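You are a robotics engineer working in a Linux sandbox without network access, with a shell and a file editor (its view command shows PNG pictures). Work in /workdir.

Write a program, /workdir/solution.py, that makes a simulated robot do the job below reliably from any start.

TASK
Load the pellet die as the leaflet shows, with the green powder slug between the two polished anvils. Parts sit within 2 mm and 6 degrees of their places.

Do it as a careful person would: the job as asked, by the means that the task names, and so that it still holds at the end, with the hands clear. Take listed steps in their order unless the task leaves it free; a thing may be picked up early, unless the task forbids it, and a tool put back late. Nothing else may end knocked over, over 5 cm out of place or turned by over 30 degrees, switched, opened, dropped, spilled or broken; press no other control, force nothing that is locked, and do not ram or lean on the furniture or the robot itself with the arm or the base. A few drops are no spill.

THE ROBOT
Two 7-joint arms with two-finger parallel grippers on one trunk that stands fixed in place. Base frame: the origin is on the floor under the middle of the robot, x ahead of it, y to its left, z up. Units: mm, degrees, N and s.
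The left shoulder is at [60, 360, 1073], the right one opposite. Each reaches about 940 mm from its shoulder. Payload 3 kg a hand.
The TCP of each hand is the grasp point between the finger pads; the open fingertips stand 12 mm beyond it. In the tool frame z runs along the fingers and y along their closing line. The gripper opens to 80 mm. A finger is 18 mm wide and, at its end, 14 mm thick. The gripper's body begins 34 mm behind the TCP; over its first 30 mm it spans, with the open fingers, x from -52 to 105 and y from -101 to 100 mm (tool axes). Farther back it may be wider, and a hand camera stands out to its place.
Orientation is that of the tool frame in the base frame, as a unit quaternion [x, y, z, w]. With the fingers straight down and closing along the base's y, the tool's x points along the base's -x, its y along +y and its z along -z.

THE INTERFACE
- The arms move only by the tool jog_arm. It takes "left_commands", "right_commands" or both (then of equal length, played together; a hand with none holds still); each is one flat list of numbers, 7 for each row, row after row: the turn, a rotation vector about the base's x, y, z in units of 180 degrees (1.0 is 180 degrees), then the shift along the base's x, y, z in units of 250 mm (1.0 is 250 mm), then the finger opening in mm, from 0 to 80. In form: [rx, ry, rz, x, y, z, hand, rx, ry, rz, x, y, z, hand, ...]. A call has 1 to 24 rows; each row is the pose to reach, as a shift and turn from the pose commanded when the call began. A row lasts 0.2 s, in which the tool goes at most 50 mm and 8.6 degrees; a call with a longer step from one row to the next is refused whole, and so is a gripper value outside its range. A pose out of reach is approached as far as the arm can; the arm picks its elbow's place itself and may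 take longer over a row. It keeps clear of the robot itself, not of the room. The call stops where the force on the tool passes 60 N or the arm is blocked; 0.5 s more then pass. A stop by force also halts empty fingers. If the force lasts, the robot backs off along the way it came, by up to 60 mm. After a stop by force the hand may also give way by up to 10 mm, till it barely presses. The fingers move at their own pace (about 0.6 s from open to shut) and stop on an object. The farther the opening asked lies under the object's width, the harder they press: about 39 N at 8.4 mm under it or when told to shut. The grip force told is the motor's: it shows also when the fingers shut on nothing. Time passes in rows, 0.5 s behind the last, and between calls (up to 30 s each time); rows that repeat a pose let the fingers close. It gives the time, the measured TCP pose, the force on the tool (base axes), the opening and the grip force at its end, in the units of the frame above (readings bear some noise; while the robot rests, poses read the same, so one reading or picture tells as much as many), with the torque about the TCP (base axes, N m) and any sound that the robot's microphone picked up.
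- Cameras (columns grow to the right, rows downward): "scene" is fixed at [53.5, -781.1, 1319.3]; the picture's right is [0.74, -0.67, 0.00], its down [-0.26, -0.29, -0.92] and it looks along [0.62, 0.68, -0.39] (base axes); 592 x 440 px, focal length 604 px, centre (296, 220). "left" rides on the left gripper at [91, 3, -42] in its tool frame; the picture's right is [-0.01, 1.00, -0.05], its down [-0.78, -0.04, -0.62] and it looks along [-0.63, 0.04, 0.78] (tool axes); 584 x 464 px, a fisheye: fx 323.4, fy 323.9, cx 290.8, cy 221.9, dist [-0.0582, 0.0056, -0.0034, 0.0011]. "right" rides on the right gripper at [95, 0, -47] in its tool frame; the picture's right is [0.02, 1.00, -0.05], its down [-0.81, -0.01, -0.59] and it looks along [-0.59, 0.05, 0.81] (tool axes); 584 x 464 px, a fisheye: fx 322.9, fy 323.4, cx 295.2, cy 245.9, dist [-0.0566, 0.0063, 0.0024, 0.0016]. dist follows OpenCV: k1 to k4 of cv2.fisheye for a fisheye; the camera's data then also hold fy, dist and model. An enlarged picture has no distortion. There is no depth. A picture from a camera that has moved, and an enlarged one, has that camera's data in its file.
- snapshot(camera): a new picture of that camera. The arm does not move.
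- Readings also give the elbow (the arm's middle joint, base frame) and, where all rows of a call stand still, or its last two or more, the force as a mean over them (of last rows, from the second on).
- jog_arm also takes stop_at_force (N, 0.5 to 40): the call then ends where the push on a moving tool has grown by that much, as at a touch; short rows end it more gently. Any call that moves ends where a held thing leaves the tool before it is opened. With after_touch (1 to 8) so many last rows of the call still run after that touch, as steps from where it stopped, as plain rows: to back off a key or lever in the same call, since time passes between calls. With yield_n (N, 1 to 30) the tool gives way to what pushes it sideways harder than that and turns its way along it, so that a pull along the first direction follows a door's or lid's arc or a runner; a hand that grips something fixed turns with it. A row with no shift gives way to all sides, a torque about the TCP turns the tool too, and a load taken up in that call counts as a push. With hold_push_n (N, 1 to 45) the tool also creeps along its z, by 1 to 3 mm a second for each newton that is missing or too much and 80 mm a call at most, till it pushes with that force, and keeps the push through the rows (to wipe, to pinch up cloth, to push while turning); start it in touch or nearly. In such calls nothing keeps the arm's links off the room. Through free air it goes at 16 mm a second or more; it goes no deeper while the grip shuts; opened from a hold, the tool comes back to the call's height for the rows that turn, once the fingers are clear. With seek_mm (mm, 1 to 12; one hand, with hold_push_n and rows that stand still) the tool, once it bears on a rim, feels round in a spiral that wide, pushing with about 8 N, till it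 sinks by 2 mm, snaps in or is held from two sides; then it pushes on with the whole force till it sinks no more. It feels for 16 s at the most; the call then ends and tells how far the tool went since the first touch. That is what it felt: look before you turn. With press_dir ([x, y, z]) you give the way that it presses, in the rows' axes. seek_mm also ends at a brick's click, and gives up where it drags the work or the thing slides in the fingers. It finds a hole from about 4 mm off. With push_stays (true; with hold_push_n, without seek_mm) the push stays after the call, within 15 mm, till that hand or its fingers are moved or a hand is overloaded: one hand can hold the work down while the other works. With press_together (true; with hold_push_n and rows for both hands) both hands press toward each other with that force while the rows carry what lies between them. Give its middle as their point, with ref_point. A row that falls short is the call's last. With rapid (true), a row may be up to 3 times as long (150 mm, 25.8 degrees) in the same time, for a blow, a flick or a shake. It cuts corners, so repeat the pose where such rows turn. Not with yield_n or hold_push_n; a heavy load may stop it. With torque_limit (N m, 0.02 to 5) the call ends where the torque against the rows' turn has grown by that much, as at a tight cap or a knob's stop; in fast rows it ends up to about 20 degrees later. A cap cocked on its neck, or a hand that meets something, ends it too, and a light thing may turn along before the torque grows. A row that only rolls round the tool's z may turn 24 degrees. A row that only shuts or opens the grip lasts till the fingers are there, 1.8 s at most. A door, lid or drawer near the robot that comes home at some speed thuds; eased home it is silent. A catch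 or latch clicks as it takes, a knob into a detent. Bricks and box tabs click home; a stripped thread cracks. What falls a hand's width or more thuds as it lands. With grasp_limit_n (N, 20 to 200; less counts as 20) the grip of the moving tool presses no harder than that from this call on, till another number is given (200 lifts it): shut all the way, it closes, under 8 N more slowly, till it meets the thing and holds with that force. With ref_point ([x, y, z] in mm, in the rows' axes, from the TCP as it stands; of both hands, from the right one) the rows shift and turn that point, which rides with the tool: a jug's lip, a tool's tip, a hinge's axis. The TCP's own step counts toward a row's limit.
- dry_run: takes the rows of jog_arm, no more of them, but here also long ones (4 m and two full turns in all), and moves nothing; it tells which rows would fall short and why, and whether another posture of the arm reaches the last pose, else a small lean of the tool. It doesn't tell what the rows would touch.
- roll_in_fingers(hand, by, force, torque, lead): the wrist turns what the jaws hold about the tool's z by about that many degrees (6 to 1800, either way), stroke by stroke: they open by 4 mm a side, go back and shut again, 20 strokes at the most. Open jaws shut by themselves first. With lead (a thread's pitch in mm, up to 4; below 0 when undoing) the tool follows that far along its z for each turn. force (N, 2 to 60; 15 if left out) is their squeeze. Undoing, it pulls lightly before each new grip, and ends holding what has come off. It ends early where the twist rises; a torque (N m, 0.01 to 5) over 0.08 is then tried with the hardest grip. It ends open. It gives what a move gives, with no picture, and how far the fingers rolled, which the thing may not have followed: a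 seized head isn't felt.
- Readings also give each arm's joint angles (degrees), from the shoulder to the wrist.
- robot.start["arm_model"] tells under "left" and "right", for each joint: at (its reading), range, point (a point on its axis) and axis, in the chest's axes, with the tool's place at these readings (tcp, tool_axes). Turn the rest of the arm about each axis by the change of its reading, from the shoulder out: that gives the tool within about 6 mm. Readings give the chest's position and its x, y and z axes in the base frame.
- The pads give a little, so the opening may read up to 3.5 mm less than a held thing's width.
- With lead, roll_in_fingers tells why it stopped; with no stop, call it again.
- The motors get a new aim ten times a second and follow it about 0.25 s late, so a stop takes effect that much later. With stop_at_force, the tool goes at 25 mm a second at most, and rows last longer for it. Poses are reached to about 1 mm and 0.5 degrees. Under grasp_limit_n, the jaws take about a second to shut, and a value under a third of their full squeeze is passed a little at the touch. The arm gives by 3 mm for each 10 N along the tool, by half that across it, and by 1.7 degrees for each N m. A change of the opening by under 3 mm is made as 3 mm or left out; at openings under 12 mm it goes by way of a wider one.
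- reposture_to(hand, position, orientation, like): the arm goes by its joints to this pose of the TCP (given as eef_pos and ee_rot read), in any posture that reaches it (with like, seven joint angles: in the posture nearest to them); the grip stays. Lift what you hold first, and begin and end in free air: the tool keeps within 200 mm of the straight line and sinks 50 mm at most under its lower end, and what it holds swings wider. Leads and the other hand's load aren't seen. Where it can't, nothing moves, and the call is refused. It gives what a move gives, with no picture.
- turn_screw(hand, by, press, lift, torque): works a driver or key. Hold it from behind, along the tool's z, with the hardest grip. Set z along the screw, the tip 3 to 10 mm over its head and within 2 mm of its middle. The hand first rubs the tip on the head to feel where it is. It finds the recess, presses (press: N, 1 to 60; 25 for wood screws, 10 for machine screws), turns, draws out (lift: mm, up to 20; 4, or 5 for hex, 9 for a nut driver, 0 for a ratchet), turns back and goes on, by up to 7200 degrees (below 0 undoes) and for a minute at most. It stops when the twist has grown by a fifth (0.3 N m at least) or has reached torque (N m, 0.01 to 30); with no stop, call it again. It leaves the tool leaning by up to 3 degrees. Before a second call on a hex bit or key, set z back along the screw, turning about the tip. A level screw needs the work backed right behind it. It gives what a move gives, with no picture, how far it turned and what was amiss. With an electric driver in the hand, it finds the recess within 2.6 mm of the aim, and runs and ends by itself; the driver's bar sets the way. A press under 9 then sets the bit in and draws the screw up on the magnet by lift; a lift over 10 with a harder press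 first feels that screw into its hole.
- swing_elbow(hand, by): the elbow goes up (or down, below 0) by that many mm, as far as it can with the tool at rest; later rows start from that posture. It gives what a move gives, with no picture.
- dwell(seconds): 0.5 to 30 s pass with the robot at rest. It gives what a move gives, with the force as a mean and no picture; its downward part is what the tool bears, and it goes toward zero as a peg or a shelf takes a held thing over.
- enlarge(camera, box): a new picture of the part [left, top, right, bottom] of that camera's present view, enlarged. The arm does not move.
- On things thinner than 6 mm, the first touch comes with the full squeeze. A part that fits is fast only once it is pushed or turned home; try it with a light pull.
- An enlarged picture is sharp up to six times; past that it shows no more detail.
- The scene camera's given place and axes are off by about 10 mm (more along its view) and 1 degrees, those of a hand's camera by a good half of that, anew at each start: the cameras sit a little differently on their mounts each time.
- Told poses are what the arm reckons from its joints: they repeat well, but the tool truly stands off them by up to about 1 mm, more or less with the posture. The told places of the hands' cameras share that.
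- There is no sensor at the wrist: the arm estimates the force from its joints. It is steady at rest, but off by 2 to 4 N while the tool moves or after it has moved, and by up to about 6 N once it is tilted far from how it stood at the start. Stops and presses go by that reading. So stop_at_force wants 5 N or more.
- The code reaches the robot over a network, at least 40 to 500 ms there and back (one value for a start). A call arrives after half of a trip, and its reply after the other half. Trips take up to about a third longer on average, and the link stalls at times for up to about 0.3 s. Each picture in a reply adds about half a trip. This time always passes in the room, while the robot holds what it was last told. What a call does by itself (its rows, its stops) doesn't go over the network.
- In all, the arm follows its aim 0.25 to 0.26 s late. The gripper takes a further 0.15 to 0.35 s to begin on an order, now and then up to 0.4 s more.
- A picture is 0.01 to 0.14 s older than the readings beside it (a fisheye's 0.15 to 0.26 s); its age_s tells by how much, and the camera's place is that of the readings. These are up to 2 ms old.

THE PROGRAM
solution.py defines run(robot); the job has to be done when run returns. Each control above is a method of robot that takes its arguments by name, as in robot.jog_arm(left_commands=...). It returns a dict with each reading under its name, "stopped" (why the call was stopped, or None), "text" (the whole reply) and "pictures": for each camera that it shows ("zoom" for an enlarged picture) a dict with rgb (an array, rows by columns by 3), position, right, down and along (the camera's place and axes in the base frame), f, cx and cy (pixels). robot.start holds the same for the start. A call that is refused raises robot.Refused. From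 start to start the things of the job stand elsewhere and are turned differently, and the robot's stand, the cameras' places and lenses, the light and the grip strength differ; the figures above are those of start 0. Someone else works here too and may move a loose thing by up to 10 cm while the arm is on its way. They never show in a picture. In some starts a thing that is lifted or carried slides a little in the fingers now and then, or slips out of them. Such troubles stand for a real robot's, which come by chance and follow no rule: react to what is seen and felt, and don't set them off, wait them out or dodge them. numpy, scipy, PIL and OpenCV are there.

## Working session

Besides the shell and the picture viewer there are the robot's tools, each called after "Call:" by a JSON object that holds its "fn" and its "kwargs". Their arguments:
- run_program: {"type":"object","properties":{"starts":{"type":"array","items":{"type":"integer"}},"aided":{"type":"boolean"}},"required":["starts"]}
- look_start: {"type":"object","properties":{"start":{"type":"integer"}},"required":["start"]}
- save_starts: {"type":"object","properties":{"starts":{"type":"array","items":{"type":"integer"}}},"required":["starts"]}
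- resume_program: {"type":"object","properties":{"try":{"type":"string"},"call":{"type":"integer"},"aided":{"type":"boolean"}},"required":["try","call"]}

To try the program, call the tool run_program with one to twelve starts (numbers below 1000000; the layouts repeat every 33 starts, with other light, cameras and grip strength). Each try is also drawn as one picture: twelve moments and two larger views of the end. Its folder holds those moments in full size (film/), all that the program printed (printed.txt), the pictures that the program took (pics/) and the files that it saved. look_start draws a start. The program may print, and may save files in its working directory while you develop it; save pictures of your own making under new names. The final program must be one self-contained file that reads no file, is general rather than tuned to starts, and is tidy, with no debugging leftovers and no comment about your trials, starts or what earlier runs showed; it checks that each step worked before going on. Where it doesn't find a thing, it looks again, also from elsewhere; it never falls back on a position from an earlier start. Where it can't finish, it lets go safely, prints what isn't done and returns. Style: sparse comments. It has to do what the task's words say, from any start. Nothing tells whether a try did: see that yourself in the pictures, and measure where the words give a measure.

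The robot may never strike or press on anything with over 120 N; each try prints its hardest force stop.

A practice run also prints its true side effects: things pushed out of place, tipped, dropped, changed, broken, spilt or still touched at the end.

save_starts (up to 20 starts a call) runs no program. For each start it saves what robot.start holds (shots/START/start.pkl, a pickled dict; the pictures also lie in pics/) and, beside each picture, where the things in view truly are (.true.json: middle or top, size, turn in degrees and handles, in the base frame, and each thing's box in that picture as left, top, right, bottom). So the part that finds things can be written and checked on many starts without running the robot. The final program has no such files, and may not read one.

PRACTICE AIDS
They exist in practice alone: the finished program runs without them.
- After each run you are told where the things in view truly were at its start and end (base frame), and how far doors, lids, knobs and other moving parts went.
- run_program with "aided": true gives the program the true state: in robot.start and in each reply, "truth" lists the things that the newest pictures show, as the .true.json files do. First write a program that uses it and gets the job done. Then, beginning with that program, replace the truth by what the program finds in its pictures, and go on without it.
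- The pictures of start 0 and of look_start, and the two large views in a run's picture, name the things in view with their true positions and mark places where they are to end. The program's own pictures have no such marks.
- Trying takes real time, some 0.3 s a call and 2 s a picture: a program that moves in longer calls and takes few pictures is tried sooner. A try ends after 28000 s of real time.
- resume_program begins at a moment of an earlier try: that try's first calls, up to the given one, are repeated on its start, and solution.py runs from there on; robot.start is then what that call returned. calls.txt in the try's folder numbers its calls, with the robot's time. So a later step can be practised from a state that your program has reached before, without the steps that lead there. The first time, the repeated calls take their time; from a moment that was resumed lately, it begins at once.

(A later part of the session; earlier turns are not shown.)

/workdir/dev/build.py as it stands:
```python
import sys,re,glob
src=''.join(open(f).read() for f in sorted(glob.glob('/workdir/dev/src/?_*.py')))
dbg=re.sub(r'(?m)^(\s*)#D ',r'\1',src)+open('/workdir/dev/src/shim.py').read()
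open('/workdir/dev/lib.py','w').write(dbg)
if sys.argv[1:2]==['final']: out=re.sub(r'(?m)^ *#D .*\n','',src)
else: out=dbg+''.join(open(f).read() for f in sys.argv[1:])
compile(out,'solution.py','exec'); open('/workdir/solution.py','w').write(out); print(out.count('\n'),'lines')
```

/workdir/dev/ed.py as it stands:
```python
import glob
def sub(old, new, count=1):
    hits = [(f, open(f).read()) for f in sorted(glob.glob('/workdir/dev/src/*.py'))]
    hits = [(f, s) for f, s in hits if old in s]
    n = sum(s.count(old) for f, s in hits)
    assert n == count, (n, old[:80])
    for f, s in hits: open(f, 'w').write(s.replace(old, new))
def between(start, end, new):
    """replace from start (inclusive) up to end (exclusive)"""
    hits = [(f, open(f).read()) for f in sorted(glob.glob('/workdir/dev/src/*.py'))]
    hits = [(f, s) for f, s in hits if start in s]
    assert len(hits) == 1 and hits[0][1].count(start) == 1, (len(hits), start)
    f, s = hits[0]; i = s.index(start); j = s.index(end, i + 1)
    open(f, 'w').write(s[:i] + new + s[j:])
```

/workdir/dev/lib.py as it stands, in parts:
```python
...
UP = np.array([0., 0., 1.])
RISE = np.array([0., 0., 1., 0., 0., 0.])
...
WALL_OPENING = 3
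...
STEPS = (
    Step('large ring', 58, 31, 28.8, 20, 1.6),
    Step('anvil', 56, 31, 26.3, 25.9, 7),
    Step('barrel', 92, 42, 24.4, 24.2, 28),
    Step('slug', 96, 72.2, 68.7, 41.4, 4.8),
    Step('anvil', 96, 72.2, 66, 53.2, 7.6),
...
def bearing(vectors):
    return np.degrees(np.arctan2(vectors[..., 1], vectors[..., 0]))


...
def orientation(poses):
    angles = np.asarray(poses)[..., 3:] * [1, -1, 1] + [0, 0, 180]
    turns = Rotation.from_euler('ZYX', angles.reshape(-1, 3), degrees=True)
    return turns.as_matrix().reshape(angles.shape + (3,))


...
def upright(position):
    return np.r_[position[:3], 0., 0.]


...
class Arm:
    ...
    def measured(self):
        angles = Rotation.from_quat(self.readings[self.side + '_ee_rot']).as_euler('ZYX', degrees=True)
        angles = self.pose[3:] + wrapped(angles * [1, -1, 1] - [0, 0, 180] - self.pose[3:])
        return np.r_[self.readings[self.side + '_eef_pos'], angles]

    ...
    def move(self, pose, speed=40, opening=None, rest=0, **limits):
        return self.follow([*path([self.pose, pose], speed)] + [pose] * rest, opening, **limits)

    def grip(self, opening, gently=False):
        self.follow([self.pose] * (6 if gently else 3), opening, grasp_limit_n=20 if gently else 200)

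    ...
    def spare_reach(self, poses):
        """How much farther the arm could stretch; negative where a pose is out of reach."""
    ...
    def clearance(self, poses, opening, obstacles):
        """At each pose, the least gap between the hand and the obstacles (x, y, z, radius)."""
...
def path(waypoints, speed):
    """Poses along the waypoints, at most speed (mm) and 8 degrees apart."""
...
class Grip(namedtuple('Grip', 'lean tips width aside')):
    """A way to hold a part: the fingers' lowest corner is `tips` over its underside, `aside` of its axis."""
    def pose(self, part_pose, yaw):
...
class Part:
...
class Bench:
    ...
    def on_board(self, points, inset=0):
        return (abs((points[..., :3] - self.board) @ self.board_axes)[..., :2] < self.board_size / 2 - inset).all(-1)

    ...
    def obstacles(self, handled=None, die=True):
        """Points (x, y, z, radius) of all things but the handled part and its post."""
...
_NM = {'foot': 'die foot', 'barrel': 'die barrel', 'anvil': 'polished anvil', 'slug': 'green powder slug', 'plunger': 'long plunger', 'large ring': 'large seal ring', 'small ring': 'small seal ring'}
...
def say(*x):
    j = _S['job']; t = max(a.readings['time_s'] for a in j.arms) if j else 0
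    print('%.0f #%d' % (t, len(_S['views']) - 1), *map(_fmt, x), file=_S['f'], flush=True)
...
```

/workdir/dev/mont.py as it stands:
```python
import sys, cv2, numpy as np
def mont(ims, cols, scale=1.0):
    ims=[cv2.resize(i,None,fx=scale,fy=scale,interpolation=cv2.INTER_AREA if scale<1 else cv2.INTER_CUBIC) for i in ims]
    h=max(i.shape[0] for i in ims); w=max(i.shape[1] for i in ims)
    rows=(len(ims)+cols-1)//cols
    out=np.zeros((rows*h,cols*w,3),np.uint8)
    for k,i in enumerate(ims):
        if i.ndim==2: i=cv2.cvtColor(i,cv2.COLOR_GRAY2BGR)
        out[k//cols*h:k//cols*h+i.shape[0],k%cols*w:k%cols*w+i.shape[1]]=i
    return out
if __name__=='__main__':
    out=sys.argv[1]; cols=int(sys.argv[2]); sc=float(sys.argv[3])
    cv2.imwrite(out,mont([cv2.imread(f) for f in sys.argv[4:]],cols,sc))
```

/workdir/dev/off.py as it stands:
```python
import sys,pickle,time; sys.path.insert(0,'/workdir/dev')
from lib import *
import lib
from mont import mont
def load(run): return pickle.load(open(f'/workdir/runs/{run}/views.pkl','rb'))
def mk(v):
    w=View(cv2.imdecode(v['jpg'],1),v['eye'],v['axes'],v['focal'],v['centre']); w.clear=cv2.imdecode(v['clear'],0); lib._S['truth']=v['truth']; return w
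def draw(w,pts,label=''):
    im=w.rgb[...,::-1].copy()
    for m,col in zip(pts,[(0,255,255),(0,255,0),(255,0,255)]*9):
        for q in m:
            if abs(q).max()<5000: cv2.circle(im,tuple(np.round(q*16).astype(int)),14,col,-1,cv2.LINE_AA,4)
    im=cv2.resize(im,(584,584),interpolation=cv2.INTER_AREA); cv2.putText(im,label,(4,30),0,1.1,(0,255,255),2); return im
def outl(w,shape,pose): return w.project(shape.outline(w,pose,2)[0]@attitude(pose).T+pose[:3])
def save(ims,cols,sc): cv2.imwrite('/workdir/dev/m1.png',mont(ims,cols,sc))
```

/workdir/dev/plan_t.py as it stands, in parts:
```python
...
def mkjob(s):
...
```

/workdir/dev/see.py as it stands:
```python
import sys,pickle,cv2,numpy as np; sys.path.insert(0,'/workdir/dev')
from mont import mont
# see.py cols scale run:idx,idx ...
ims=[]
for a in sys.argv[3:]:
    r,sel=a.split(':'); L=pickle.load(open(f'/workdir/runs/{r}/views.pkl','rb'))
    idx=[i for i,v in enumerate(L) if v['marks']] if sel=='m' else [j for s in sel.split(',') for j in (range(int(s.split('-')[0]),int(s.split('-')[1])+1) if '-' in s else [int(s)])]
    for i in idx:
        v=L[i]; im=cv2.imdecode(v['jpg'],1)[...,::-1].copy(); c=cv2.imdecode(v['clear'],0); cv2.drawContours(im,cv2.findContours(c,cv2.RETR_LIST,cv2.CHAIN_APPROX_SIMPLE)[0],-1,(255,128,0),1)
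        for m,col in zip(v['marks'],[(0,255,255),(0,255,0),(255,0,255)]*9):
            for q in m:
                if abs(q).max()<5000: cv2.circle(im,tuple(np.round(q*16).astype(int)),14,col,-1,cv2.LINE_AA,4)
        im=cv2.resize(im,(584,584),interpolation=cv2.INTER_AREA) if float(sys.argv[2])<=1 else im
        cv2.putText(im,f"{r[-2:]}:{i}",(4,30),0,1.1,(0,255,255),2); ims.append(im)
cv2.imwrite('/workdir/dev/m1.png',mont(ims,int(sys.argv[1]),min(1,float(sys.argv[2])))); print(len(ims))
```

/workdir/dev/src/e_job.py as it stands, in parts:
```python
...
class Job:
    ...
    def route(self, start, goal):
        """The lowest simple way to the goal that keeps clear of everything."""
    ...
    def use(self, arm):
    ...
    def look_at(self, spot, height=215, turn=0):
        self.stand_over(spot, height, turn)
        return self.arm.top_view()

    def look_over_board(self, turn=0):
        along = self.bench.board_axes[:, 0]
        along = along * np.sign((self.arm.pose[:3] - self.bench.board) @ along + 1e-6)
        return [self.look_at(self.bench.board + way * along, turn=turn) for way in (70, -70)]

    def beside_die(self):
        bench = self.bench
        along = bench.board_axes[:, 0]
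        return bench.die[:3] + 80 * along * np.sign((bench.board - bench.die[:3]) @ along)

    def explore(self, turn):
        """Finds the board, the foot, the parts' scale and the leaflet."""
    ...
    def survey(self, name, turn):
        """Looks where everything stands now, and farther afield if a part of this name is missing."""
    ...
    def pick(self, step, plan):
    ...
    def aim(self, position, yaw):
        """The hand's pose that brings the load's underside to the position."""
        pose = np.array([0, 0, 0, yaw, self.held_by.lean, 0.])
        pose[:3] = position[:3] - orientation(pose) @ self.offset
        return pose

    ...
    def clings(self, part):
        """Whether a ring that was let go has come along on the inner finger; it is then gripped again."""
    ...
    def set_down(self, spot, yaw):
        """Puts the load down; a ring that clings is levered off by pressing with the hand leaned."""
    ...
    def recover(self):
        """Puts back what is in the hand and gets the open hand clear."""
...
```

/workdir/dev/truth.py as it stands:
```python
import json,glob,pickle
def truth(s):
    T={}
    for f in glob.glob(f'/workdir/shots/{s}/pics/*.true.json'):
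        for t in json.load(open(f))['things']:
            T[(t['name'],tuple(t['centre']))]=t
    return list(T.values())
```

Call:
{"fn": "run_program", "kwargs": {"starts": [30,15,8,0,7], "aided": true}}

```text
start 30: the program ran to its end; ended at 489 s after 282 calls; force stops 0; side effects: none; picture: runs/051_start30/film.png
truly, at the start (base frame, mm): die foot middle [651.0, -137.0, 872.0], turned 76.0 degrees; large seal ring middle [722.0, 224.0, 876.0], turned 2.0 degrees; polished anvil middle [701.0, 88.0, 874.0], turned -37.0 degrees; die barrel middle [801.0, 213.0, 891.0], turned 23.0 degrees; green powder slug middle [706.0, -1.0, 872.0], turned 32.0 degrees; polished anvil middle [797.0, 69.0, 874.0], turned 143.0 degrees; long plunger middle [784.0, 6.0, 892.0], turned -92.0 degrees; small seal ring middle [718.0, 139.0, 876.0], turned -172.0 degrees; die leaflet middle [704.0, -429.0, 988.0], turned -93.0 degrees; die parts board middle [758.0, 105.0, 866.0], turned -93.0 degrees; balance power switch middle [947.0, 207.0, 905.0], turned to -7.0 degrees (shut -7.0, open 7.0); balance tare button middle [941.0, 70.0, 905.0], slid to -0.0 (shut 0.0, open 3.0)
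truly, at the end (base frame, mm): die foot middle [651.0, -137.0, 872.0], turned 76.0 degrees; large seal ring middle [721.0, 223.0, 876.0], turned 76.0 degrees; polished anvil middle [701.0, 88.0, 874.0], turned -37.0 degrees; die barrel middle [802.0, 213.0, 891.0], turned 23.0 degrees; green powder slug middle [706.0, -2.0, 872.0], turned 32.0 degrees; polished anvil middle [798.0, 69.0, 874.0], turned 143.0 degrees; long plunger middle [784.0, 6.0, 892.0], turned -92.0 degrees; small seal ring middle [718.0, 139.0, 876.0], turned -172.0 degrees; die parts board middle [759.0, 105.0, 866.0], turned -93.0 degrees; balance power switch middle [947.0, 207.0, 905.0], turned to -7.0 degrees (shut -7.0, open 7.0); balance tare button middle [941.0, 70.0, 905.0], slid to -0.0 (shut 0.0, open 3.0); main bench first top drawer middle [805.0, 1.0, 683.0], slid to 0.0 (shut 0.0, open 370.0); glass rod middle [865.0, -88.0, 859.0], turned -93.0 degrees; hot plate stirrer heat dial middle [912.0, -68.0, 914.0], turned to 227.1 degrees (shut 0.0, open 240.0); balance middle [1043.0, 131.0, 892.0], turned -93.0 degrees; balance pan middle [1085.0, 129.0, 939.0], slid to 0.0 (shut -1.0, open 6.0)
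truly, parts that move: balance power switch turns from -7 (shut) to 7 (open) degrees: -7 at the start, -7 to -7 on the way, -7 at the end; balance tare button slides from 0 (shut) to 3 (open) mm: -0 at the start, -0 to -0 on the way, -0 at the end; hot plate stirrer heat dial turns from 0 (shut) to 240 (open) degrees: 227.1 at the start, 227.1 to 227.1 on the way, 227.1 at the end; hot plate stirrer power switch turns from -7 (shut) to 7 (open) degrees: -7 at the start, -7 to -7 on the way, -7 at the end; hot plate stirrer speed dial turns from 0 (shut) to 240 (open) degrees: 176.3 at the start, 176.3 to 176.3 on the way, 176.3 at the end; balance pan slides from -1 (shut) to 6 (open) mm: 0 at the start, 0 to 0 on the way, 0 at the end; main bench first top drawer slides from 0 (shut) to 370 (open) mm: 0 at the start, 0 to 0 on the way, 0 at the end

start 15: the program ran to its end; ended at 409 s after 292 calls; force stops 0; side effects: none; picture: runs/051_start15/film.png
truly, at the start (base frame, mm): die foot middle [734.0, -154.0, 860.0], turned 136.0 degrees; large seal ring middle [653.0, 198.0, 863.0], turned -168.0 degrees; polished anvil middle [681.0, 30.0, 861.0], turned -56.0 degrees; die barrel middle [728.0, 220.0, 878.0], turned -2.0 degrees; green powder slug middle [687.0, -41.0, 859.0], turned 161.0 degrees; polished anvil middle [746.0, 58.0, 861.0], turned -14.0 degrees; long plunger middle [782.0, 1.0, 879.0], turned -80.0 degrees; small seal ring middle [666.0, 116.0, 863.0], turned -169.0 degrees; die leaflet middle [671.0, -430.0, 976.0], turned -95.0 degrees; die parts board middle [712.0, 93.0, 854.0], turned -80.0 degrees; chalk suspension tube middle [853.0, -357.0, 894.0], turned -95.0 degrees; settled oxide tube middle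 [847.0, -430.0, 894.0], turned -95.0 degrees; wax tube middle [843.0, -467.0, 894.0], turned -95.0 degrees; chalk suspension tube middle [860.0, -284.0, 894.0], turned -95.0 degrees; yellow tube rack middle [852.0, -375.0, 866.0], turned -95.0 degrees; balance power switch middle [924.0, 175.0, 894.0], turned to -7.0 degrees (shut -7.0, open 7.0)
truly, at the end (base frame, mm): die foot middle [734.0, -154.0, 860.0], turned 136.0 degrees; large seal ring middle [658.0, 191.0, 863.0], turned -8.0 degrees; polished anvil middle [687.0, 26.0, 861.0], turned -56.0 degrees; die barrel middle [734.0, 216.0, 878.0], turned -1.0 degrees; green powder slug middle [694.0, -46.0, 859.0], turned 162.0 degrees; polished anvil middle [752.0, 54.0, 861.0], turned -14.0 degrees; long plunger middle [788.0, -3.0, 879.0], turned -80.0 degrees; small seal ring middle [672.0, 111.0, 863.0], turned -169.0 degrees; die parts board middle [719.0, 88.0, 854.0], turned -80.0 degrees; balance power switch middle [924.0, 175.0, 894.0], turned to -7.0 degrees (shut -7.0, open 7.0); balance tare button middle [946.0, 34.0, 895.0], slid to -0.0 (shut 0.0, open 3.0); main bench first top drawer middle [784.0, -3.0, 671.0], slid to 0.0 (shut 0.0, open 370.0); glass rod middle [841.0, -93.0, 847.0], turned -95.0 degrees; balance middle [1038.0, 118.0, 881.0], turned -82.0 degrees; hot plate stirrer heat dial middle [946.0, -107.0, 900.0], turned to 157.3 degrees (shut 0.0, open 240.0); die leaflet middle [671.0, -430.0, 976.0], turned -95.0 degrees
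truly, parts that move: balance power switch turns from -7 (shut) to 7 (open) degrees: -7 at the start, -7 to -7 on the way, -7 at the end; balance tare button slides from 0 (shut) to 3 (open) mm: -0 at the start, -0 to -0 on the way, -0 at the end; hot plate stirrer heat dial turns from 0 (shut) to 240 (open) degrees: 157.3 at the start, 157.3 to 157.3 on the way, 157.3 at the end; balance pan slides from -1 (shut) to 6 (open) mm: 0 at the start, 0 to 0 on the way, 0 at the end; hot plate stirrer power switch turns from -7 (shut) to 7 (open) degrees: -7 at the start, -7 to -7 on the way, -7 at the end; hot plate stirrer speed dial turns from 0 (shut) to 240 (open) degrees: 144.3 at the start, 144.3 to 144.3 on the way, 144.3 at the end; main bench first top drawer slides from 0 (shut) to 370 (open) mm: 0 at the start, 0 to 0 on the way, 0 at the end; main bench first upper drawer slides from 0 (shut) to 370 (open) mm: 31.1 at the start, 31.1 to 31.1 on the way, 31.1 at the end

start 8: the program ran to its end; ended at 133 s after 87 calls; force stops 0; side effects: die seal is still touched; picture: runs/051_start8/film.png
truly, at the start (base frame, mm): die foot middle [743.0, -14.0, 875.0], turned -11.0 degrees; large seal ring middle [701.0, 340.0, 877.0], turned 0.0 degrees; polished anvil middle [714.0, 177.0, 876.0], turned 116.0 degrees; die barrel middle [800.0, 343.0, 893.0], turned -125.0 degrees; green powder slug middle [708.0, 131.0, 874.0], turned 29.0 degrees; polished anvil middle [767.0, 194.0, 876.0], turned -21.0 degrees; long plunger middle [769.0, 127.0, 894.0], turned 92.0 degrees; small seal ring middle [701.0, 261.0, 877.0], turned -165.0 degrees; die leaflet middle [773.0, -303.0, 990.0], turned -85.0 degrees; die parts board middle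 [745.0, 230.0, 868.0], turned -89.0 degrees; chalk suspension tube middle [946.0, -142.0, 908.0], turned -88.0 degrees; chalk suspension tube middle [948.0, -215.0, 908.0], turned -88.0 degrees
truly, at the end (base frame, mm): die foot middle [743.0, -14.0, 875.0], turned -11.0 degrees; large seal ring middle [745.0, 268.0, 933.0], turned 171.0 degrees; polished anvil middle [714.0, 177.0, 876.0], turned 116.0 degrees; die barrel middle [800.0, 343.0, 893.0], turned -125.0 degrees; green powder slug middle [708.0, 131.0, 874.0], turned 29.0 degrees; polished anvil middle [767.0, 193.0, 876.0], turned -21.0 degrees; long plunger middle [769.0, 127.0, 894.0], turned 92.0 degrees; small seal ring middle [701.0, 261.0, 877.0], turned -165.0 degrees; die parts board middle [745.0, 230.0, 868.0], turned -89.0 degrees; balance tare button middle [972.0, 214.0, 904.0], slid to -0.0 (shut 0.0, open 3.0); balance power switch middle [967.0, 343.0, 904.0], turned to -7.0 degrees (shut -7.0, open 7.0); glass rod middle [905.0, 45.0, 861.0], turned -88.0 degrees; hot plate stirrer heat dial middle [958.0, 67.0, 913.0], turned to 158.3 degrees (shut 0.0, open 240.0); main bench first top drawer middle [838.0, 128.0, 685.0], slid to 0.0 (shut 0.0, open 370.0); hot plate stirrer power switch middle [960.0, 17.0, 905.0], turned to -7.0 degrees (shut -7.0, open 7.0); balance middle [1063.0, 280.0, 892.0], turned -88.0 degrees
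truly, parts that move: balance tare button slides from 0 (shut) to 3 (open) mm: -0 at the start, -0 to -0 on the way, -0 at the end; balance power switch turns from -7 (shut) to 7 (open) degrees: -7 at the start, -7 to -7 on the way, -7 at the end; hot plate stirrer heat dial turns from 0 (shut) to 240 (open) degrees: 158.3 at the start, 158.3 to 158.3 on the way, 158.3 at the end; hot plate stirrer power switch turns from -7 (shut) to 7 (open) degrees: -7 at the start, -7 to -7 on the way, -7 at the end; hot plate stirrer speed dial turns from 0 (shut) to 240 (open) degrees: 127 at the start, 127 to 127 on the way, 127 at the end; balance pan slides from -1 (shut) to 6 (open) mm: -0 at the start, -0 to -0 on the way, -0 at the end; main bench first top drawer slides from 0 (shut) to 370 (open) mm: 0 at the start, 0 to 0 on the way, 0 at the end
debug_run
    _S['job'] = Job(robot); (globals().get('experiment') or Job.run)(_S['job'])
                            ~~~~~~~~~~~~~~~~~~~~~~~~~~~~~~~~~~~~~~~~^^^^^^^^^^^
  File "solution.py", line 1541, in experiment
    plan = retry(job, lambda: carry([home])); arm = job.arm; w = arm.width, arm.squeeze
  File "solution.py", line 1514, in retry
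    raise Setback('stuck')
<run_path>.Setback: stuck

start 0: the program ran to its end; ended at 485 s after 347 calls; force stops 0; side effects: none; picture: runs/051_start0/film.png
truly, at the start (base frame, mm): die foot middle [674.0, -72.0, 864.0], turned -161.0 degrees; large seal ring middle [661.0, 263.0, 869.0], turned -4.0 degrees; polished anvil middle [629.0, 105.0, 866.0], turned -113.0 degrees; die barrel middle [762.0, 256.0, 881.0], turned 99.0 degrees; green powder slug middle [667.0, 59.0, 864.0], turned -169.0 degrees; polished anvil middle [728.0, 99.0, 866.0], turned -60.0 degrees; long plunger middle [716.0, 31.0, 882.0], turned -51.0 degrees; small seal ring middle [658.0, 180.0, 869.0], turned -7.0 degrees; die leaflet middle [686.0, -392.0, 982.0], turned -90.0 degrees; die parts board middle [700.0, 147.0, 860.0], turned -92.0 degrees; balance power switch middle [907.0, 251.0, 895.0], turned to -7.0 degrees (shut -7.0, open 7.0); balance tare button middle [909.0, 122.0, 896.0], slid to -0.0 (shut 0.0, open 3.0); chalk suspension tube middle [875.0, -228.0, 902.0], turned -90.0 degrees; chalk suspension tube middle [876.0, -305.0, 902.0], turned -90.0 degrees; hot plate stirrer speed dial middle [896.0, -123.0, 902.0], turned to 101.3 degrees (shut 0.0, open 240.0)
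truly, at the end (base frame, mm): die foot middle [674.0, -72.0, 864.0], turned -161.0 degrees; large seal ring middle [659.0, 266.0, 871.0], turned -7.0 degrees; polished anvil middle [627.0, 107.0, 866.0], turned -114.0 degrees; die barrel middle [761.0, 257.0, 881.0], turned 98.0 degrees; green powder slug middle [665.0, 61.0, 864.0], turned -169.0 degrees; polished anvil middle [727.0, 100.0, 866.0], turned -60.0 degrees; long plunger middle [713.0, 32.0, 882.0], turned -52.0 degrees; small seal ring middle [656.0, 183.0, 869.0], turned -5.0 degrees; die parts board middle [698.0, 150.0, 860.0], turned -93.0 degrees; balance power switch middle [907.0, 251.0, 895.0], turned to -7.0 degrees (shut -7.0, open 7.0); balance tare button middle [909.0, 122.0, 896.0], slid to -0.0 (shut 0.0, open 3.0); main bench first top drawer middle [773.0, 40.0, 677.0], slid to 0.0 (shut 0.0, open 370.0); balance middle [1002.0, 186.0, 883.0], turned -90.0 degrees; glass rod middle [839.0, -45.0, 853.0], turned -90.0 degrees; hot plate stirrer heat dial middle [895.0, -26.0, 902.0], turned to 200.2 degrees (shut 0.0, open 240.0); balance pan middle [1041.0, 187.0, 927.0], slid to -0.0 (shut -1.0, open 6.0)
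truly, parts that move: balance power switch turns from -7 (shut) to 7 (open) degrees: -7 at the start, -7 to -7 on the way, -7 at the end; balance tare button slides from 0 (shut) to 3 (open) mm: -0 at the start, -0 to -0 on the way, -0 at the end; hot plate stirrer speed dial turns from 0 (shut) to 240 (open) degrees: 101.3 at the start, 101.3 to 101.3 on the way, 101.3 at the end; hot plate stirrer heat dial turns from 0 (shut) to 240 (open) degrees: 200.2 at the start, 200.2 to 200.2 on the way, 200.2 at the end; hot plate stirrer power switch turns from -7 (shut) to 7 (open) degrees: -7 at the start, -7 to -7 on the way, -7 at the end; balance pan slides from -1 (shut) to 6 (open) mm: -0 at the start, -0 to -0 on the way, -0 at the end; main bench first top drawer slides from 0 (shut) to 370 (open) mm: 0 at the start, 0 to 0 on the way, 0 at the end

start 7: the program ran to its end; ended at 209 s after 153 calls; force stops 0; side effects: none; picture: runs/051_start7/film.png
truly, at the start (base frame, mm): die foot middle [740.0, -5.0, 874.0], turned 79.0 degrees; large seal ring middle [757.0, 339.0, 881.0], turned 168.0 degrees; polished anvil middle [723.0, 167.0, 878.0], turned -103.0 degrees; die barrel middle [829.0, 342.0, 893.0], turned -18.0 degrees; green powder slug middle [720.0, 93.0, 876.0], turned 24.0 degrees; polished anvil middle [809.0, 149.0, 878.0], turned -62.0 degrees; long plunger middle [807.0, 108.0, 894.0], turned 166.0 degrees; small seal ring middle [743.0, 255.0, 881.0], turned 171.0 degrees; die parts board middle [778.0, 217.0, 871.0], turned -99.0 degrees; balance power switch middle [947.0, 358.0, 910.0], turned to -7.0 degrees (shut -7.0, open 7.0); balance tare button middle [964.0, 216.0, 911.0], slid to -0.0 (shut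 0.0, open 3.0); die leaflet middle [820.0, -295.0, 992.0], turned -86.0 degrees; hot plate stirrer heat dial middle [973.0, 75.0, 912.0], turned to 63.9 degrees (shut 0.0, open 240.0); glass rod middle [918.0, 51.0, 863.0], turned -84.0 degrees
truly, at the end (base frame, mm): die foot middle [740.0, -5.0, 874.0], turned 79.0 degrees; large seal ring middle [790.0, 213.0, 872.0], turned -164.0 degrees; polished anvil middle [724.0, 171.0, 878.0], turned -103.0 degrees; die barrel middle [831.0, 343.0, 893.0], turned -19.0 degrees; green powder slug middle [720.0, 97.0, 876.0], turned 24.0 degrees; polished anvil middle [810.0, 149.0, 878.0], turned -67.0 degrees; long plunger middle [806.0, 111.0, 894.0], turned 166.0 degrees; small seal ring middle [744.0, 259.0, 881.0], turned 171.0 degrees; die parts board middle [779.0, 221.0, 871.0], turned -99.0 degrees; balance tare button middle [964.0, 216.0, 911.0], slid to -0.0 (shut 0.0, open 3.0); balance power switch middle [947.0, 358.0, 910.0], turned to -7.0 degrees (shut -7.0, open 7.0); glass rod middle [918.0, 51.0, 863.0], turned -84.0 degrees; hot plate stirrer heat dial middle [973.0, 75.0, 912.0], turned to 63.9 degrees (shut 0.0, open 240.0); main bench first top drawer middle [845.0, 129.0, 687.0], slid to 0.0 (shut 0.0, open 370.0); balance middle [1059.0, 297.0, 897.0], turned -84.0 degrees; hot plate stirrer power switch middle [979.0, 27.0, 905.0], turned to -7.0 degrees (shut -7.0, open 7.0)
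truly, parts that move: balance power switch turns from -7 (shut) to 7 (open) degrees: -7 at the start, -7 to -7 on the way, -7 at the end; balance tare button slides from 0 (shut) to 3 (open) mm: -0 at the start, -0 to -0 on the way, -0 at the end; hot plate stirrer heat dial turns from 0 (shut) to 240 (open) degrees: 63.9 at the start, 63.9 to 63.9 on the way, 63.9 at the end; hot plate stirrer power switch turns from -7 (shut) to 7 (open) degrees: -7 at the start, -7 to -7 on the way, -7 at the end; balance pan slides from -1 (shut) to 6 (open) mm: 0 at the start, 0 to 0 on the way, 0 at the end; hot plate stirrer speed dial turns from 0 (shut) to 240 (open) degrees: 93.3 at the start, 93.3 to 93.3 on the way, 93.3 at the end; main bench first top drawer slides from 0 (shut) to 370 (open) mm: 0 at the start, 0 to 0 on the way, 0 at the end
riment
    job.travel(job.aim(home[:3] + 24 * UP, plan.place_yaw)); job.check_load()
    ~~~~~~~~~~^^^^^^^^^^^^^^^^^^^^^^^^^^^^^^^^^^^^^^^^^^^^^
  File "solution.py", line 926, in travel
    self.check_load()
    ~~~~~~~~~~~~~~~^^
  File "solution.py", line 1068, in check_load
    raise Setback(f'the {name} slipped out of the fingers')
<run_path>.Setback: the large ring slipped out of the fingers
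```

```bash
cd /workdir; for r in runs/051_*; do echo $r; grep -h -E " X [0-9]|X   setb" $r/out.txt | cut -d' ' -f4- | tr '\n' ';' | sed 's/ drift//g; s/tilt [0-9]* true //g'; echo; done
```

```text
runs/051_start0
0 0 [0.000 row 10 ] 1 [-1.0 0.0];0 1 [0.200 row 10 ] 2 [0.0 1.0];0 2 [0.000 row 11 ] 2 [0.0 0.0];0 3 [6.40 ] 22 [-1.0 0.0];1 0 [0.800 row 9 (] 5 [0.0 0.0];2 0 [0.600 row 13 ] 15 [0.0 0.0];3 0 [6.10 ] 22 [1.0 0.0];4 0 [0.200 row 11 ] 4 [0.0 0.0];4 1 [0.000 row 13 ] 22 [0.0 0.0];
runs/051_start15
0 0 [8.60 ] 18 [0.0 0.0];1 0 [8.30 ] 18 [1.0 0.0];2 0 [3.30 ] 19 [0.0 0.0];3 0 [8.60 ] 18 [0.0 0.0];4 0 [7.20 ] 18 [0.0 0.0];
runs/051_start30
0 0 [8.80 row 13 ] 18 [1.0 0.0];1 0 [11.00 row 13 ] 18 [0.0 0.0];2 0 [15.00 ] 18 [0.0 0.0];3 0 [10.70 row 13 ] 18 [0.0 0.0];4 0 [14.30 ] 18 [0.0 0.0];
runs/051_start7
0 0 [0.000 row 11 ] 2 [0.0 2.0];0 1 [0.800 row 13 ] 25 [0.0 0.0];1 0 [0.100 row 13 ] 25 [0.0 0.0];
runs/051_start8
0 0 [12.70 row 13 ] 17 [0.0 0.0];  setback the large ring is not where it was seen;  setback the large ring is not where it was seen;  setback the large ring is not where it was seen;  setback the large ring is not where it was seen;
```

```bash
cd /workdir; grep -v -E "weigh|find |route|settle" runs/051_start8/out.txt | sed -n 12,40p | cut -c1-200; python3 dev/see.py 3 0.7 051_start8:14-19
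```

```text
66 #12 STOP stopped in row 13 (left hand): the held thing left the tool; the comma [708.9 328.3 890.4 214.4 0.1 -12.1] aim [709.2 328.4 889.9 214.4 0.0 -12.0] [-1.000 1.300 0.700] 48.50 12.70 [5.6 33.
66 #12 tipped 48.50 12.70 [-1.000 1.300 0.700]
72 #13 inspect large ring [707.2 331.1 873.8 13.7 10.7] share 0.894 moved [2.0 -3.1 -0.1] ERR[-0.3 0.5 -0.6] tilt 17 yaw 1
72 #13 X 0 0 [12.70 row 13 ] tilt 17 true 17 drift [0.0 0.0]
76 #14 inspect large ring [707.1 331.2 873.7 13.8 10.7] share 0.879 moved [-0.1 0.0 -0.1] ERR[-0.4 0.6 -0.7] tilt 17 yaw 1
83 #14 gripped 7.90 21.90 7.28
85 #15 load large ring share 0.856 True moved [-0.8 1.9 0.4 13.0 10.5] 7.90 21.10 ERR[0.3 0.2 -0.6] tilt 17 yaw 1
89 #16 load large ring share 0.838 True moved [-0.2 0.7 -0.3 12.9 10.7] 7.90 21.70 ERR[-0.1 0.3 -0.7] tilt 17 yaw 3
94 #16 STOP stopped in row 15 (left hand): the force on the tool changed by as muc [746.8 264.4 886.7 214.7 -0.1 0.1] aim [746.6 264.4 881.1 214.9 0.0 0.0] [-0.800 -0.300 -0.300] 7.60 21.50 [5.2 37.2 
97 #17 clings 0.340 ERR[-1.3 -6.6 -3.6] tilt 9 yaw 28
97 #18 X    down [7.90 21.10] 46.58 [10.0 7.0]
111 #20 inspect large ring [745.2 259.5 870.0 37.5 -16.6] share 0.110 moved [-13.9 13.0 2.6] ERR[5.4 -23.1 -20.9] tilt 42 yaw -151
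111 #20 X   setback the large ring is not where it was seen
118 #21 inspect large ring [734.7 278.7 876.8 11.9 -35.5] share 0.261 moved [-4.3 -1.3 9.4] ERR[-7.9 2.2 -13.0] tilt 42 yaw -156
118 #21 X   setback the large ring is not where it was seen
123 #22 inspect large ring [741.4 275.1 883.0 11.1 -38.2] share 0.331 moved [-0.6 -1.9 15.6] ERR[-4.3 0.6 -6.9] tilt 42 yaw -157
123 #22 X   setback the large ring is not where it was seen
130 #23 inspect large ring [740.6 272.5 879.7 -10.6 -37.4] share 0.245 moved [-3.4 -0.5 12.3] ERR[-5.0 4.0 -11.2] tilt 43 yaw 171
130 #23 X   setback the large ring is not where it was seen
Traceback (most recent call last):
  File "solution.py", line 1498, in debug_run
    _S['job'] = Job(robot); (globals().get('experiment') or Job.run)(_S['job'])
                            ~~~~~~~~~~~~~~~~~~~~~~~~~~~~~~~~~~~~~~~~^^^^^^^^^^^
  File "solution.py", line 1541, in experiment
    plan = retry(job, lambda: carry([home])); arm = job.arm; w = arm.width, arm.squeeze
  File "solution.py", line 1514, in retry
    raise Setback('stuck')
<run_path>.Setback: stuck
133 #23 cpu 14.66
6
```

View /workdir/dev/m1.png

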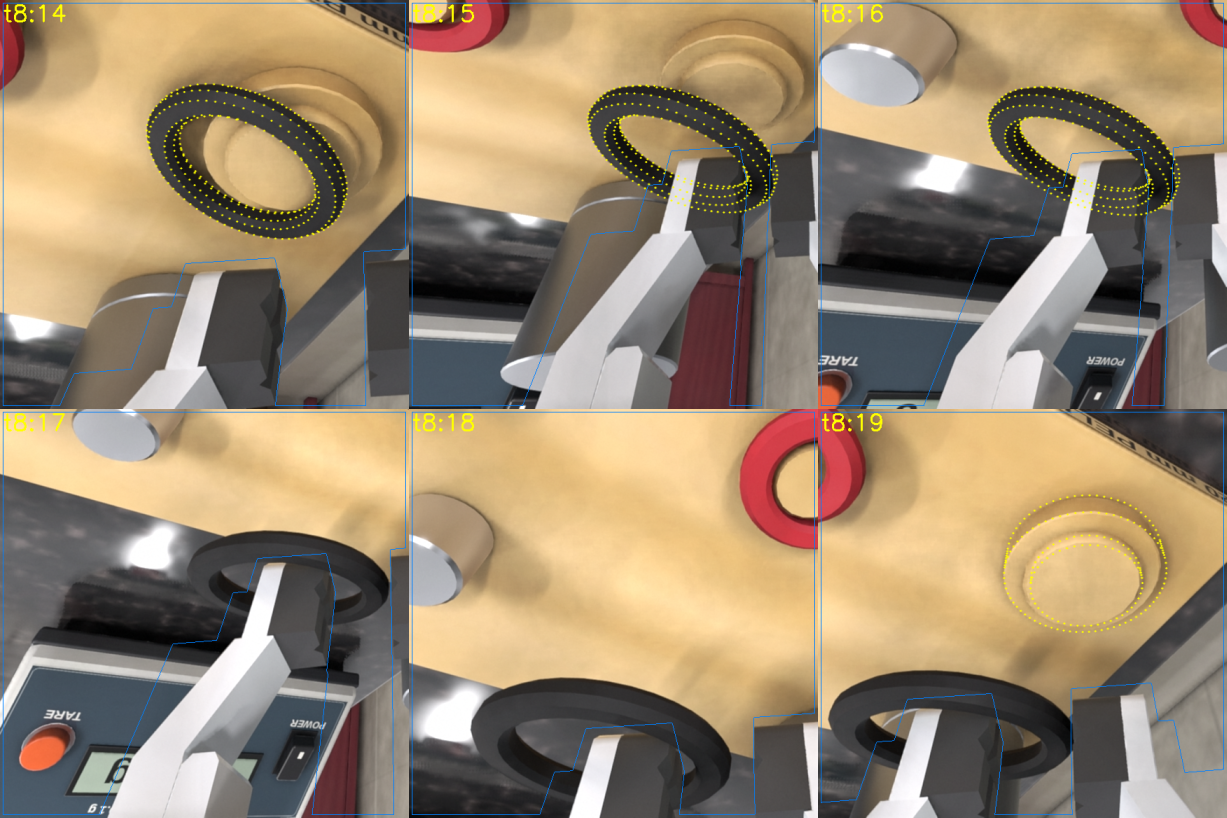

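```bash
cd /workdir/dev && cat x_wedge.py; grep -h -A2 CLINGS ../runs/04[5-7]*/out.txt | grep -E "CLINGS|load" | cut -c1-150 | head -20; ls -d ../runs/04[4-7]*
```

```text
def TR(job, n='large seal ring'):
    t = [t for t in job.arm.readings['truth'] if t['name'] == n]
    return np.r_[t[0]['centre'], t[0]['tilt'], t[0]['yaw']] if t else np.zeros(5)
def retry(job, f):
    for _ in range(4):
        try: return f()
        except Setback as e:
            say('X   setback', e); job.recover()
            if _S['part'] not in job.bench.parts: job.bench.parts.append(_S['part'])
            t = TR(job); _S['part'].pose[:2] = t[:2]
    raise Setback('stuck')
def experiment(job):
    b, step = job.bench, STEPS[0]
    for _ in range(12):
        try: job.advance(step, 0)
        except Setback as e: say('X setback', e); job.recover()
        part = _S['part'] = ([p for p in b.parts if p.name == 'large ring'] or [None])[0]
        if part and not b.on_post(part.pose) and tilt(part.pose) < 3: break
    plan = job.plan(step); arm, grip, yaw, spot = job.arm, plan.grip, plan.pick_yaw, part.pose
    for i in range(24):
        t = TR(job); y = yaw + wrapped(t[4] + .5 - yaw, 30)
        retry(job, lambda: job.pick(step, Plan(0, arm, part, grip, y, y, spot))); w = arm.width, arm.squeeze
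        rest = grip.pose(spot, y)
        arm.move(rest + 15 * RISE, 5, rest=5); arm.move(rest + 3 * RISE, 5, rest=1)
        job.let_go(); arm.move(rest + 30 * RISE, 8)
        if job.clings(part): job.set_down(spot, y)
        say('X', w, TR(job))
        part.pose = upright(np.r_[TR(job)[:2], spot[2]])
150 #27 CLINGS 0.917 ERR[0.9 -0.8 -0.1] yaw 169
155 #28 load large ring share 0.899 True moved [-0.3 0.1 -0.2 0.1 0.0] 6.80 29.50 ERR[0.4 -0.2 0.1] yaw 169
163 #29 CLINGS 0.899 ERR[0.3 -0.7 -0.0] yaw 169
167 #30 load large ring share 0.890 True moved [0.0 0.0 0.1 0.1 -0.1] 6.80 19.90 ERR[0.7 -0.6 -0.2] yaw 169
175 #31 CLINGS 0.902 ERR[0.3 -0.9 0.3] yaw 169
180 #32 load large ring share 0.893 True moved [0.0 0.1 -0.1 0.1 -0.1] 6.80 29.70 ERR[0.3 -0.6 -0.4] yaw 169
190 #33 CLINGS 0.904 ERR[0.6 -0.1 0.1] yaw 169
206 #35 CLINGS 0.904 ERR[0.3 -0.7 0.6] tilt 1 yaw 169
125 #24 CLINGS 0.904 ERR[1.7 0.1 0.5] tilt 1 yaw 179
130 #25 load large ring share 0.827 True moved [-0.4 0.1 -0.5 0.4 0.7] 7.10 26.60 ERR[-0.4 0.4 -0.1] tilt 1 yaw 180
155 #29 CLINGS 0.919 ERR[0.6 0.7 -0.1] yaw 179
171 #31 CLINGS 0.898 ERR[1.4 0.1 0.1] yaw 179
205 #36 CLINGS 0.934 ERR[0.6 0.1 0.0] yaw 180
221 #38 CLINGS 0.902 ERR[0.9 0.4 -0.1] yaw -180
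236 #40 CLINGS 0.894 ERR[1.2 0.4 -0.3] yaw 180
241 #41 load large ring share 0.874 True moved [-0.4 -0.6 0.4 -0.2 -0.2] 6.80 19.40 ERR[0.9 0.5 -0.2] yaw 180
252 #42 CLINGS 0.906 ERR[0.8 0.3 -0.5] yaw 179
256 #43 load large ring share 0.874 True moved [0.1 0.0 -0.0 -0.0 -0.1] 6.80 19.50 ERR[0.4 -0.1 -0.5] yaw 179
267 #44 CLINGS 0.886 ERR[1.6 0.1 -0.4] yaw 179
157 #30 CLINGS 0.915 ERR[0.5 -0.6 0.4] yaw 173
../runs/044_start40
../runs/045_start40
../runs/046_start40
../runs/047_start40
```

```bash
cd /workdir/dev && python3 - <<'E'
from ed import *
between("    def clings(self, part):","    def set_down(", '''    def clings(self, part):
        """Whether a ring that was let go has come along on the inner finger; it is then held again."""
        if self.held_by.aside:
            self.arm.grip(WALL_OPENING, gently=True)
            #D say('CLINGS' if self.arm.squeeze > 6 else 'clings', self.arm.width, self.arm.squeeze)
            self.load = part if self.arm.squeeze > 6 else None
        return self.load is part

''')
E
python3 build.py; cat > t12.py <<'E'
from plan_t import *
j=mkjob(20); b=j.bench; a=j.arms[0]
m=j.robot.start['arm_model']['left']; print(m['range'], m['at'], a.twists[[0,-1]], j.arms[1].twists[[0,-1]])
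b.layers+=[(s.name,s.seat) for s in STEPS[:4]]
b.parts=[p for p in b.parts if p.name in('plunger','small ring')]; p=Part('anvil',upright(np.array([758,-116,b.level]))); b.parts.append(p); print(b.die)
for arm in j.arms:
  for lean in (-15,0,18,25,32,40,48):
    for tips in (7,10):
        g=Grip(lean,tips*b.scale,20.6,0); yaws=bearing(p.pose[:3]-arm.shoulder)+arm.twists; P=g.pose(p.pose,yaws)
        gaps=np.minimum(*[arm.clearance(P+h*RISE,30,b.obstacles(p)) for h in (0,30)]); r=arm.spare_reach(P); gg=np.where(r>6,gaps,-9); i=gg.argmax(); i2=gaps.argmax()
        print(arm.side,lean,tips,'best %.1f yaw %.0f'%(gg[i],yaws[i]),'| any %.1f yaw %.0f reach %.0f'%(gaps[i2],yaws[i2],r[i2]))
E
python3 t12.py
```

```text
1497 lines
[[-164.0, 164.0], [-99.0, 99.0], [-164.0, 164.0], [6.0, 174.0], [-164.0, 164.0], [-33.0, 179.0], [-209.0, 119.0]] [10.26, 10.62, 4.13, 91.97, -0.77, 77.44, 14.5] [-17.5 286.5] [ 72.1 376.1]
[ 759.  -168.6  850.9    0.     0. ]
left -15 7 best -2.0 yaw 116 | any -2.0 yaw 52 reach -43
left -15 10 best -2.0 yaw 116 | any -1.1 yaw 100 reach -2
left 0 7 best -9.0 yaw -52 | any -2.0 yaw -28 reach -38
left 0 10 best -9.0 yaw -52 | any -2.0 yaw -28 reach -38
left 18 7 best -2.0 yaw -52 | any -2.0 yaw -52 reach 19
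left 18 10 best -2.0 yaw -52 | any -2.0 yaw -52 reach 19
left 25 7 best -2.0 yaw -52 | any -2.0 yaw -52 reach 37
left 25 10 best -2.0 yaw -52 | any -2.0 yaw -52 reach 37
left 32 7 best -2.0 yaw -52 | any -2.0 yaw -52 reach 52
left 32 10 best -2.0 yaw -52 | any -2.0 yaw -52 reach 52
left 40 7 best -2.0 yaw -52 | any -2.0 yaw -52 reach 65
left 40 10 best -2.0 yaw -52 | any -2.0 yaw -52 reach 66
left 48 7 best -2.0 yaw -52 | any -2.0 yaw -52 reach 75
left 48 10 best -2.0 yaw -52 | any -2.0 yaw -52 reach 75
right -15 7 best -2.0 yaw 91 | any -2.0 yaw 91 reach 49
right -15 10 best -1.1 yaw 99 | any -1.1 yaw 99 reach 56
right 0 7 best -2.0 yaw 91 | any -2.0 yaw 91 reach 68
right 0 10 best -2.0 yaw 91 | any -2.0 yaw 91 reach 68
right 18 7 best -2.0 yaw 227 | any -2.0 yaw 211 reach -0
right 18 10 best -2.0 yaw 227 | any -2.0 yaw 211 reach -0
right 25 7 best -2.0 yaw 267 | any -2.0 yaw 203 reach -29
right 25 10 best -1.4 yaw 275 | any -1.4 yaw 275 reach 40
right 32 7 best -1.1 yaw 275 | any -1.1 yaw 275 reach 31
right 32 10 best -0.7 yaw 275 | any -0.7 yaw 275 reach 31
right 40 7 best -1.7 yaw 275 | any -1.7 yaw 275 reach 21
right 40 10 best 0.7 yaw 275 | any 0.7 yaw 275 reach 21
right 48 7 best -2.0 yaw 275 | any -2.0 yaw 275 reach 9
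right 48 10 best -2.0 yaw 275 | any -2.0 yaw 275 reach 9
```

```bash
cd /workdir/dev && cat > x_drop.py <<'E'
def experiment(job):
    rng = np.random.default_rng(int(abs(job.arms[0].pose[0]) * 10))
    job.explore(0); job.survey('large ring', 0)
    b = job.bench; k = b.scale
    for step in (STEPS[5], STEPS[1], STEPS[3], STEPS[4], STEPS[2]):
        try:
            plan = job.plan(step); job.use(plan.arm); job.pick(step, plan); arm = job.arm
            goal = job.aim(b.die[:3] + step.hover * k * UP, plan.place_yaw) if plan.spot is None else job.aim(plan.spot[:3] + 24 * UP, plan.place_yaw)
            P = path(job.route(arm.pose, goal), 30)[:24]; n = rng.integers(0, max(1, len(P) - 2))
            turns = Rotation.from_matrix(orientation(P) @ orientation(arm.pose).T).as_rotvec() / np.pi
            op = np.where(np.arange(len(P)) >= n, round(plan.grip.width + 8), arm.opening)
            r = job.robot.jog_arm(**{arm.side + '_commands': np.c_[turns, (P[:, :3] - arm.pose[:3]) / 250, op].ravel().tolist()})
            arm.readings.update(r); arm.pose = P[-1]; arm.pose = arm.measured(); arm.opening = int(op[-1]); job.load = None; b.parts.remove(plan.part)
            arm.move(arm.pose + 60 * RISE)
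            job.look_at(job.beside_die())
            say('X', step.name, n, len(P), [(np.array(t['centre']) - b.die[:3], t['tilt'], bool(b.on_board(np.array(t['centre'])))) for t in arm.readings['truth'] if t['name'] == _NM[step.name]])
        except Setback as e:
            say('X setback', e); job.recover()
    job.arm.opening = 80
    job.look_over_board(); job.look_at(job.beside_die())
    _pk.dump({key: v for key, v in b.__dict__.items() if key != 'parts'}, open('bench.pkl', 'wb'))
E
python3 build.py x_drop.py
```

```text
1518 lines
```

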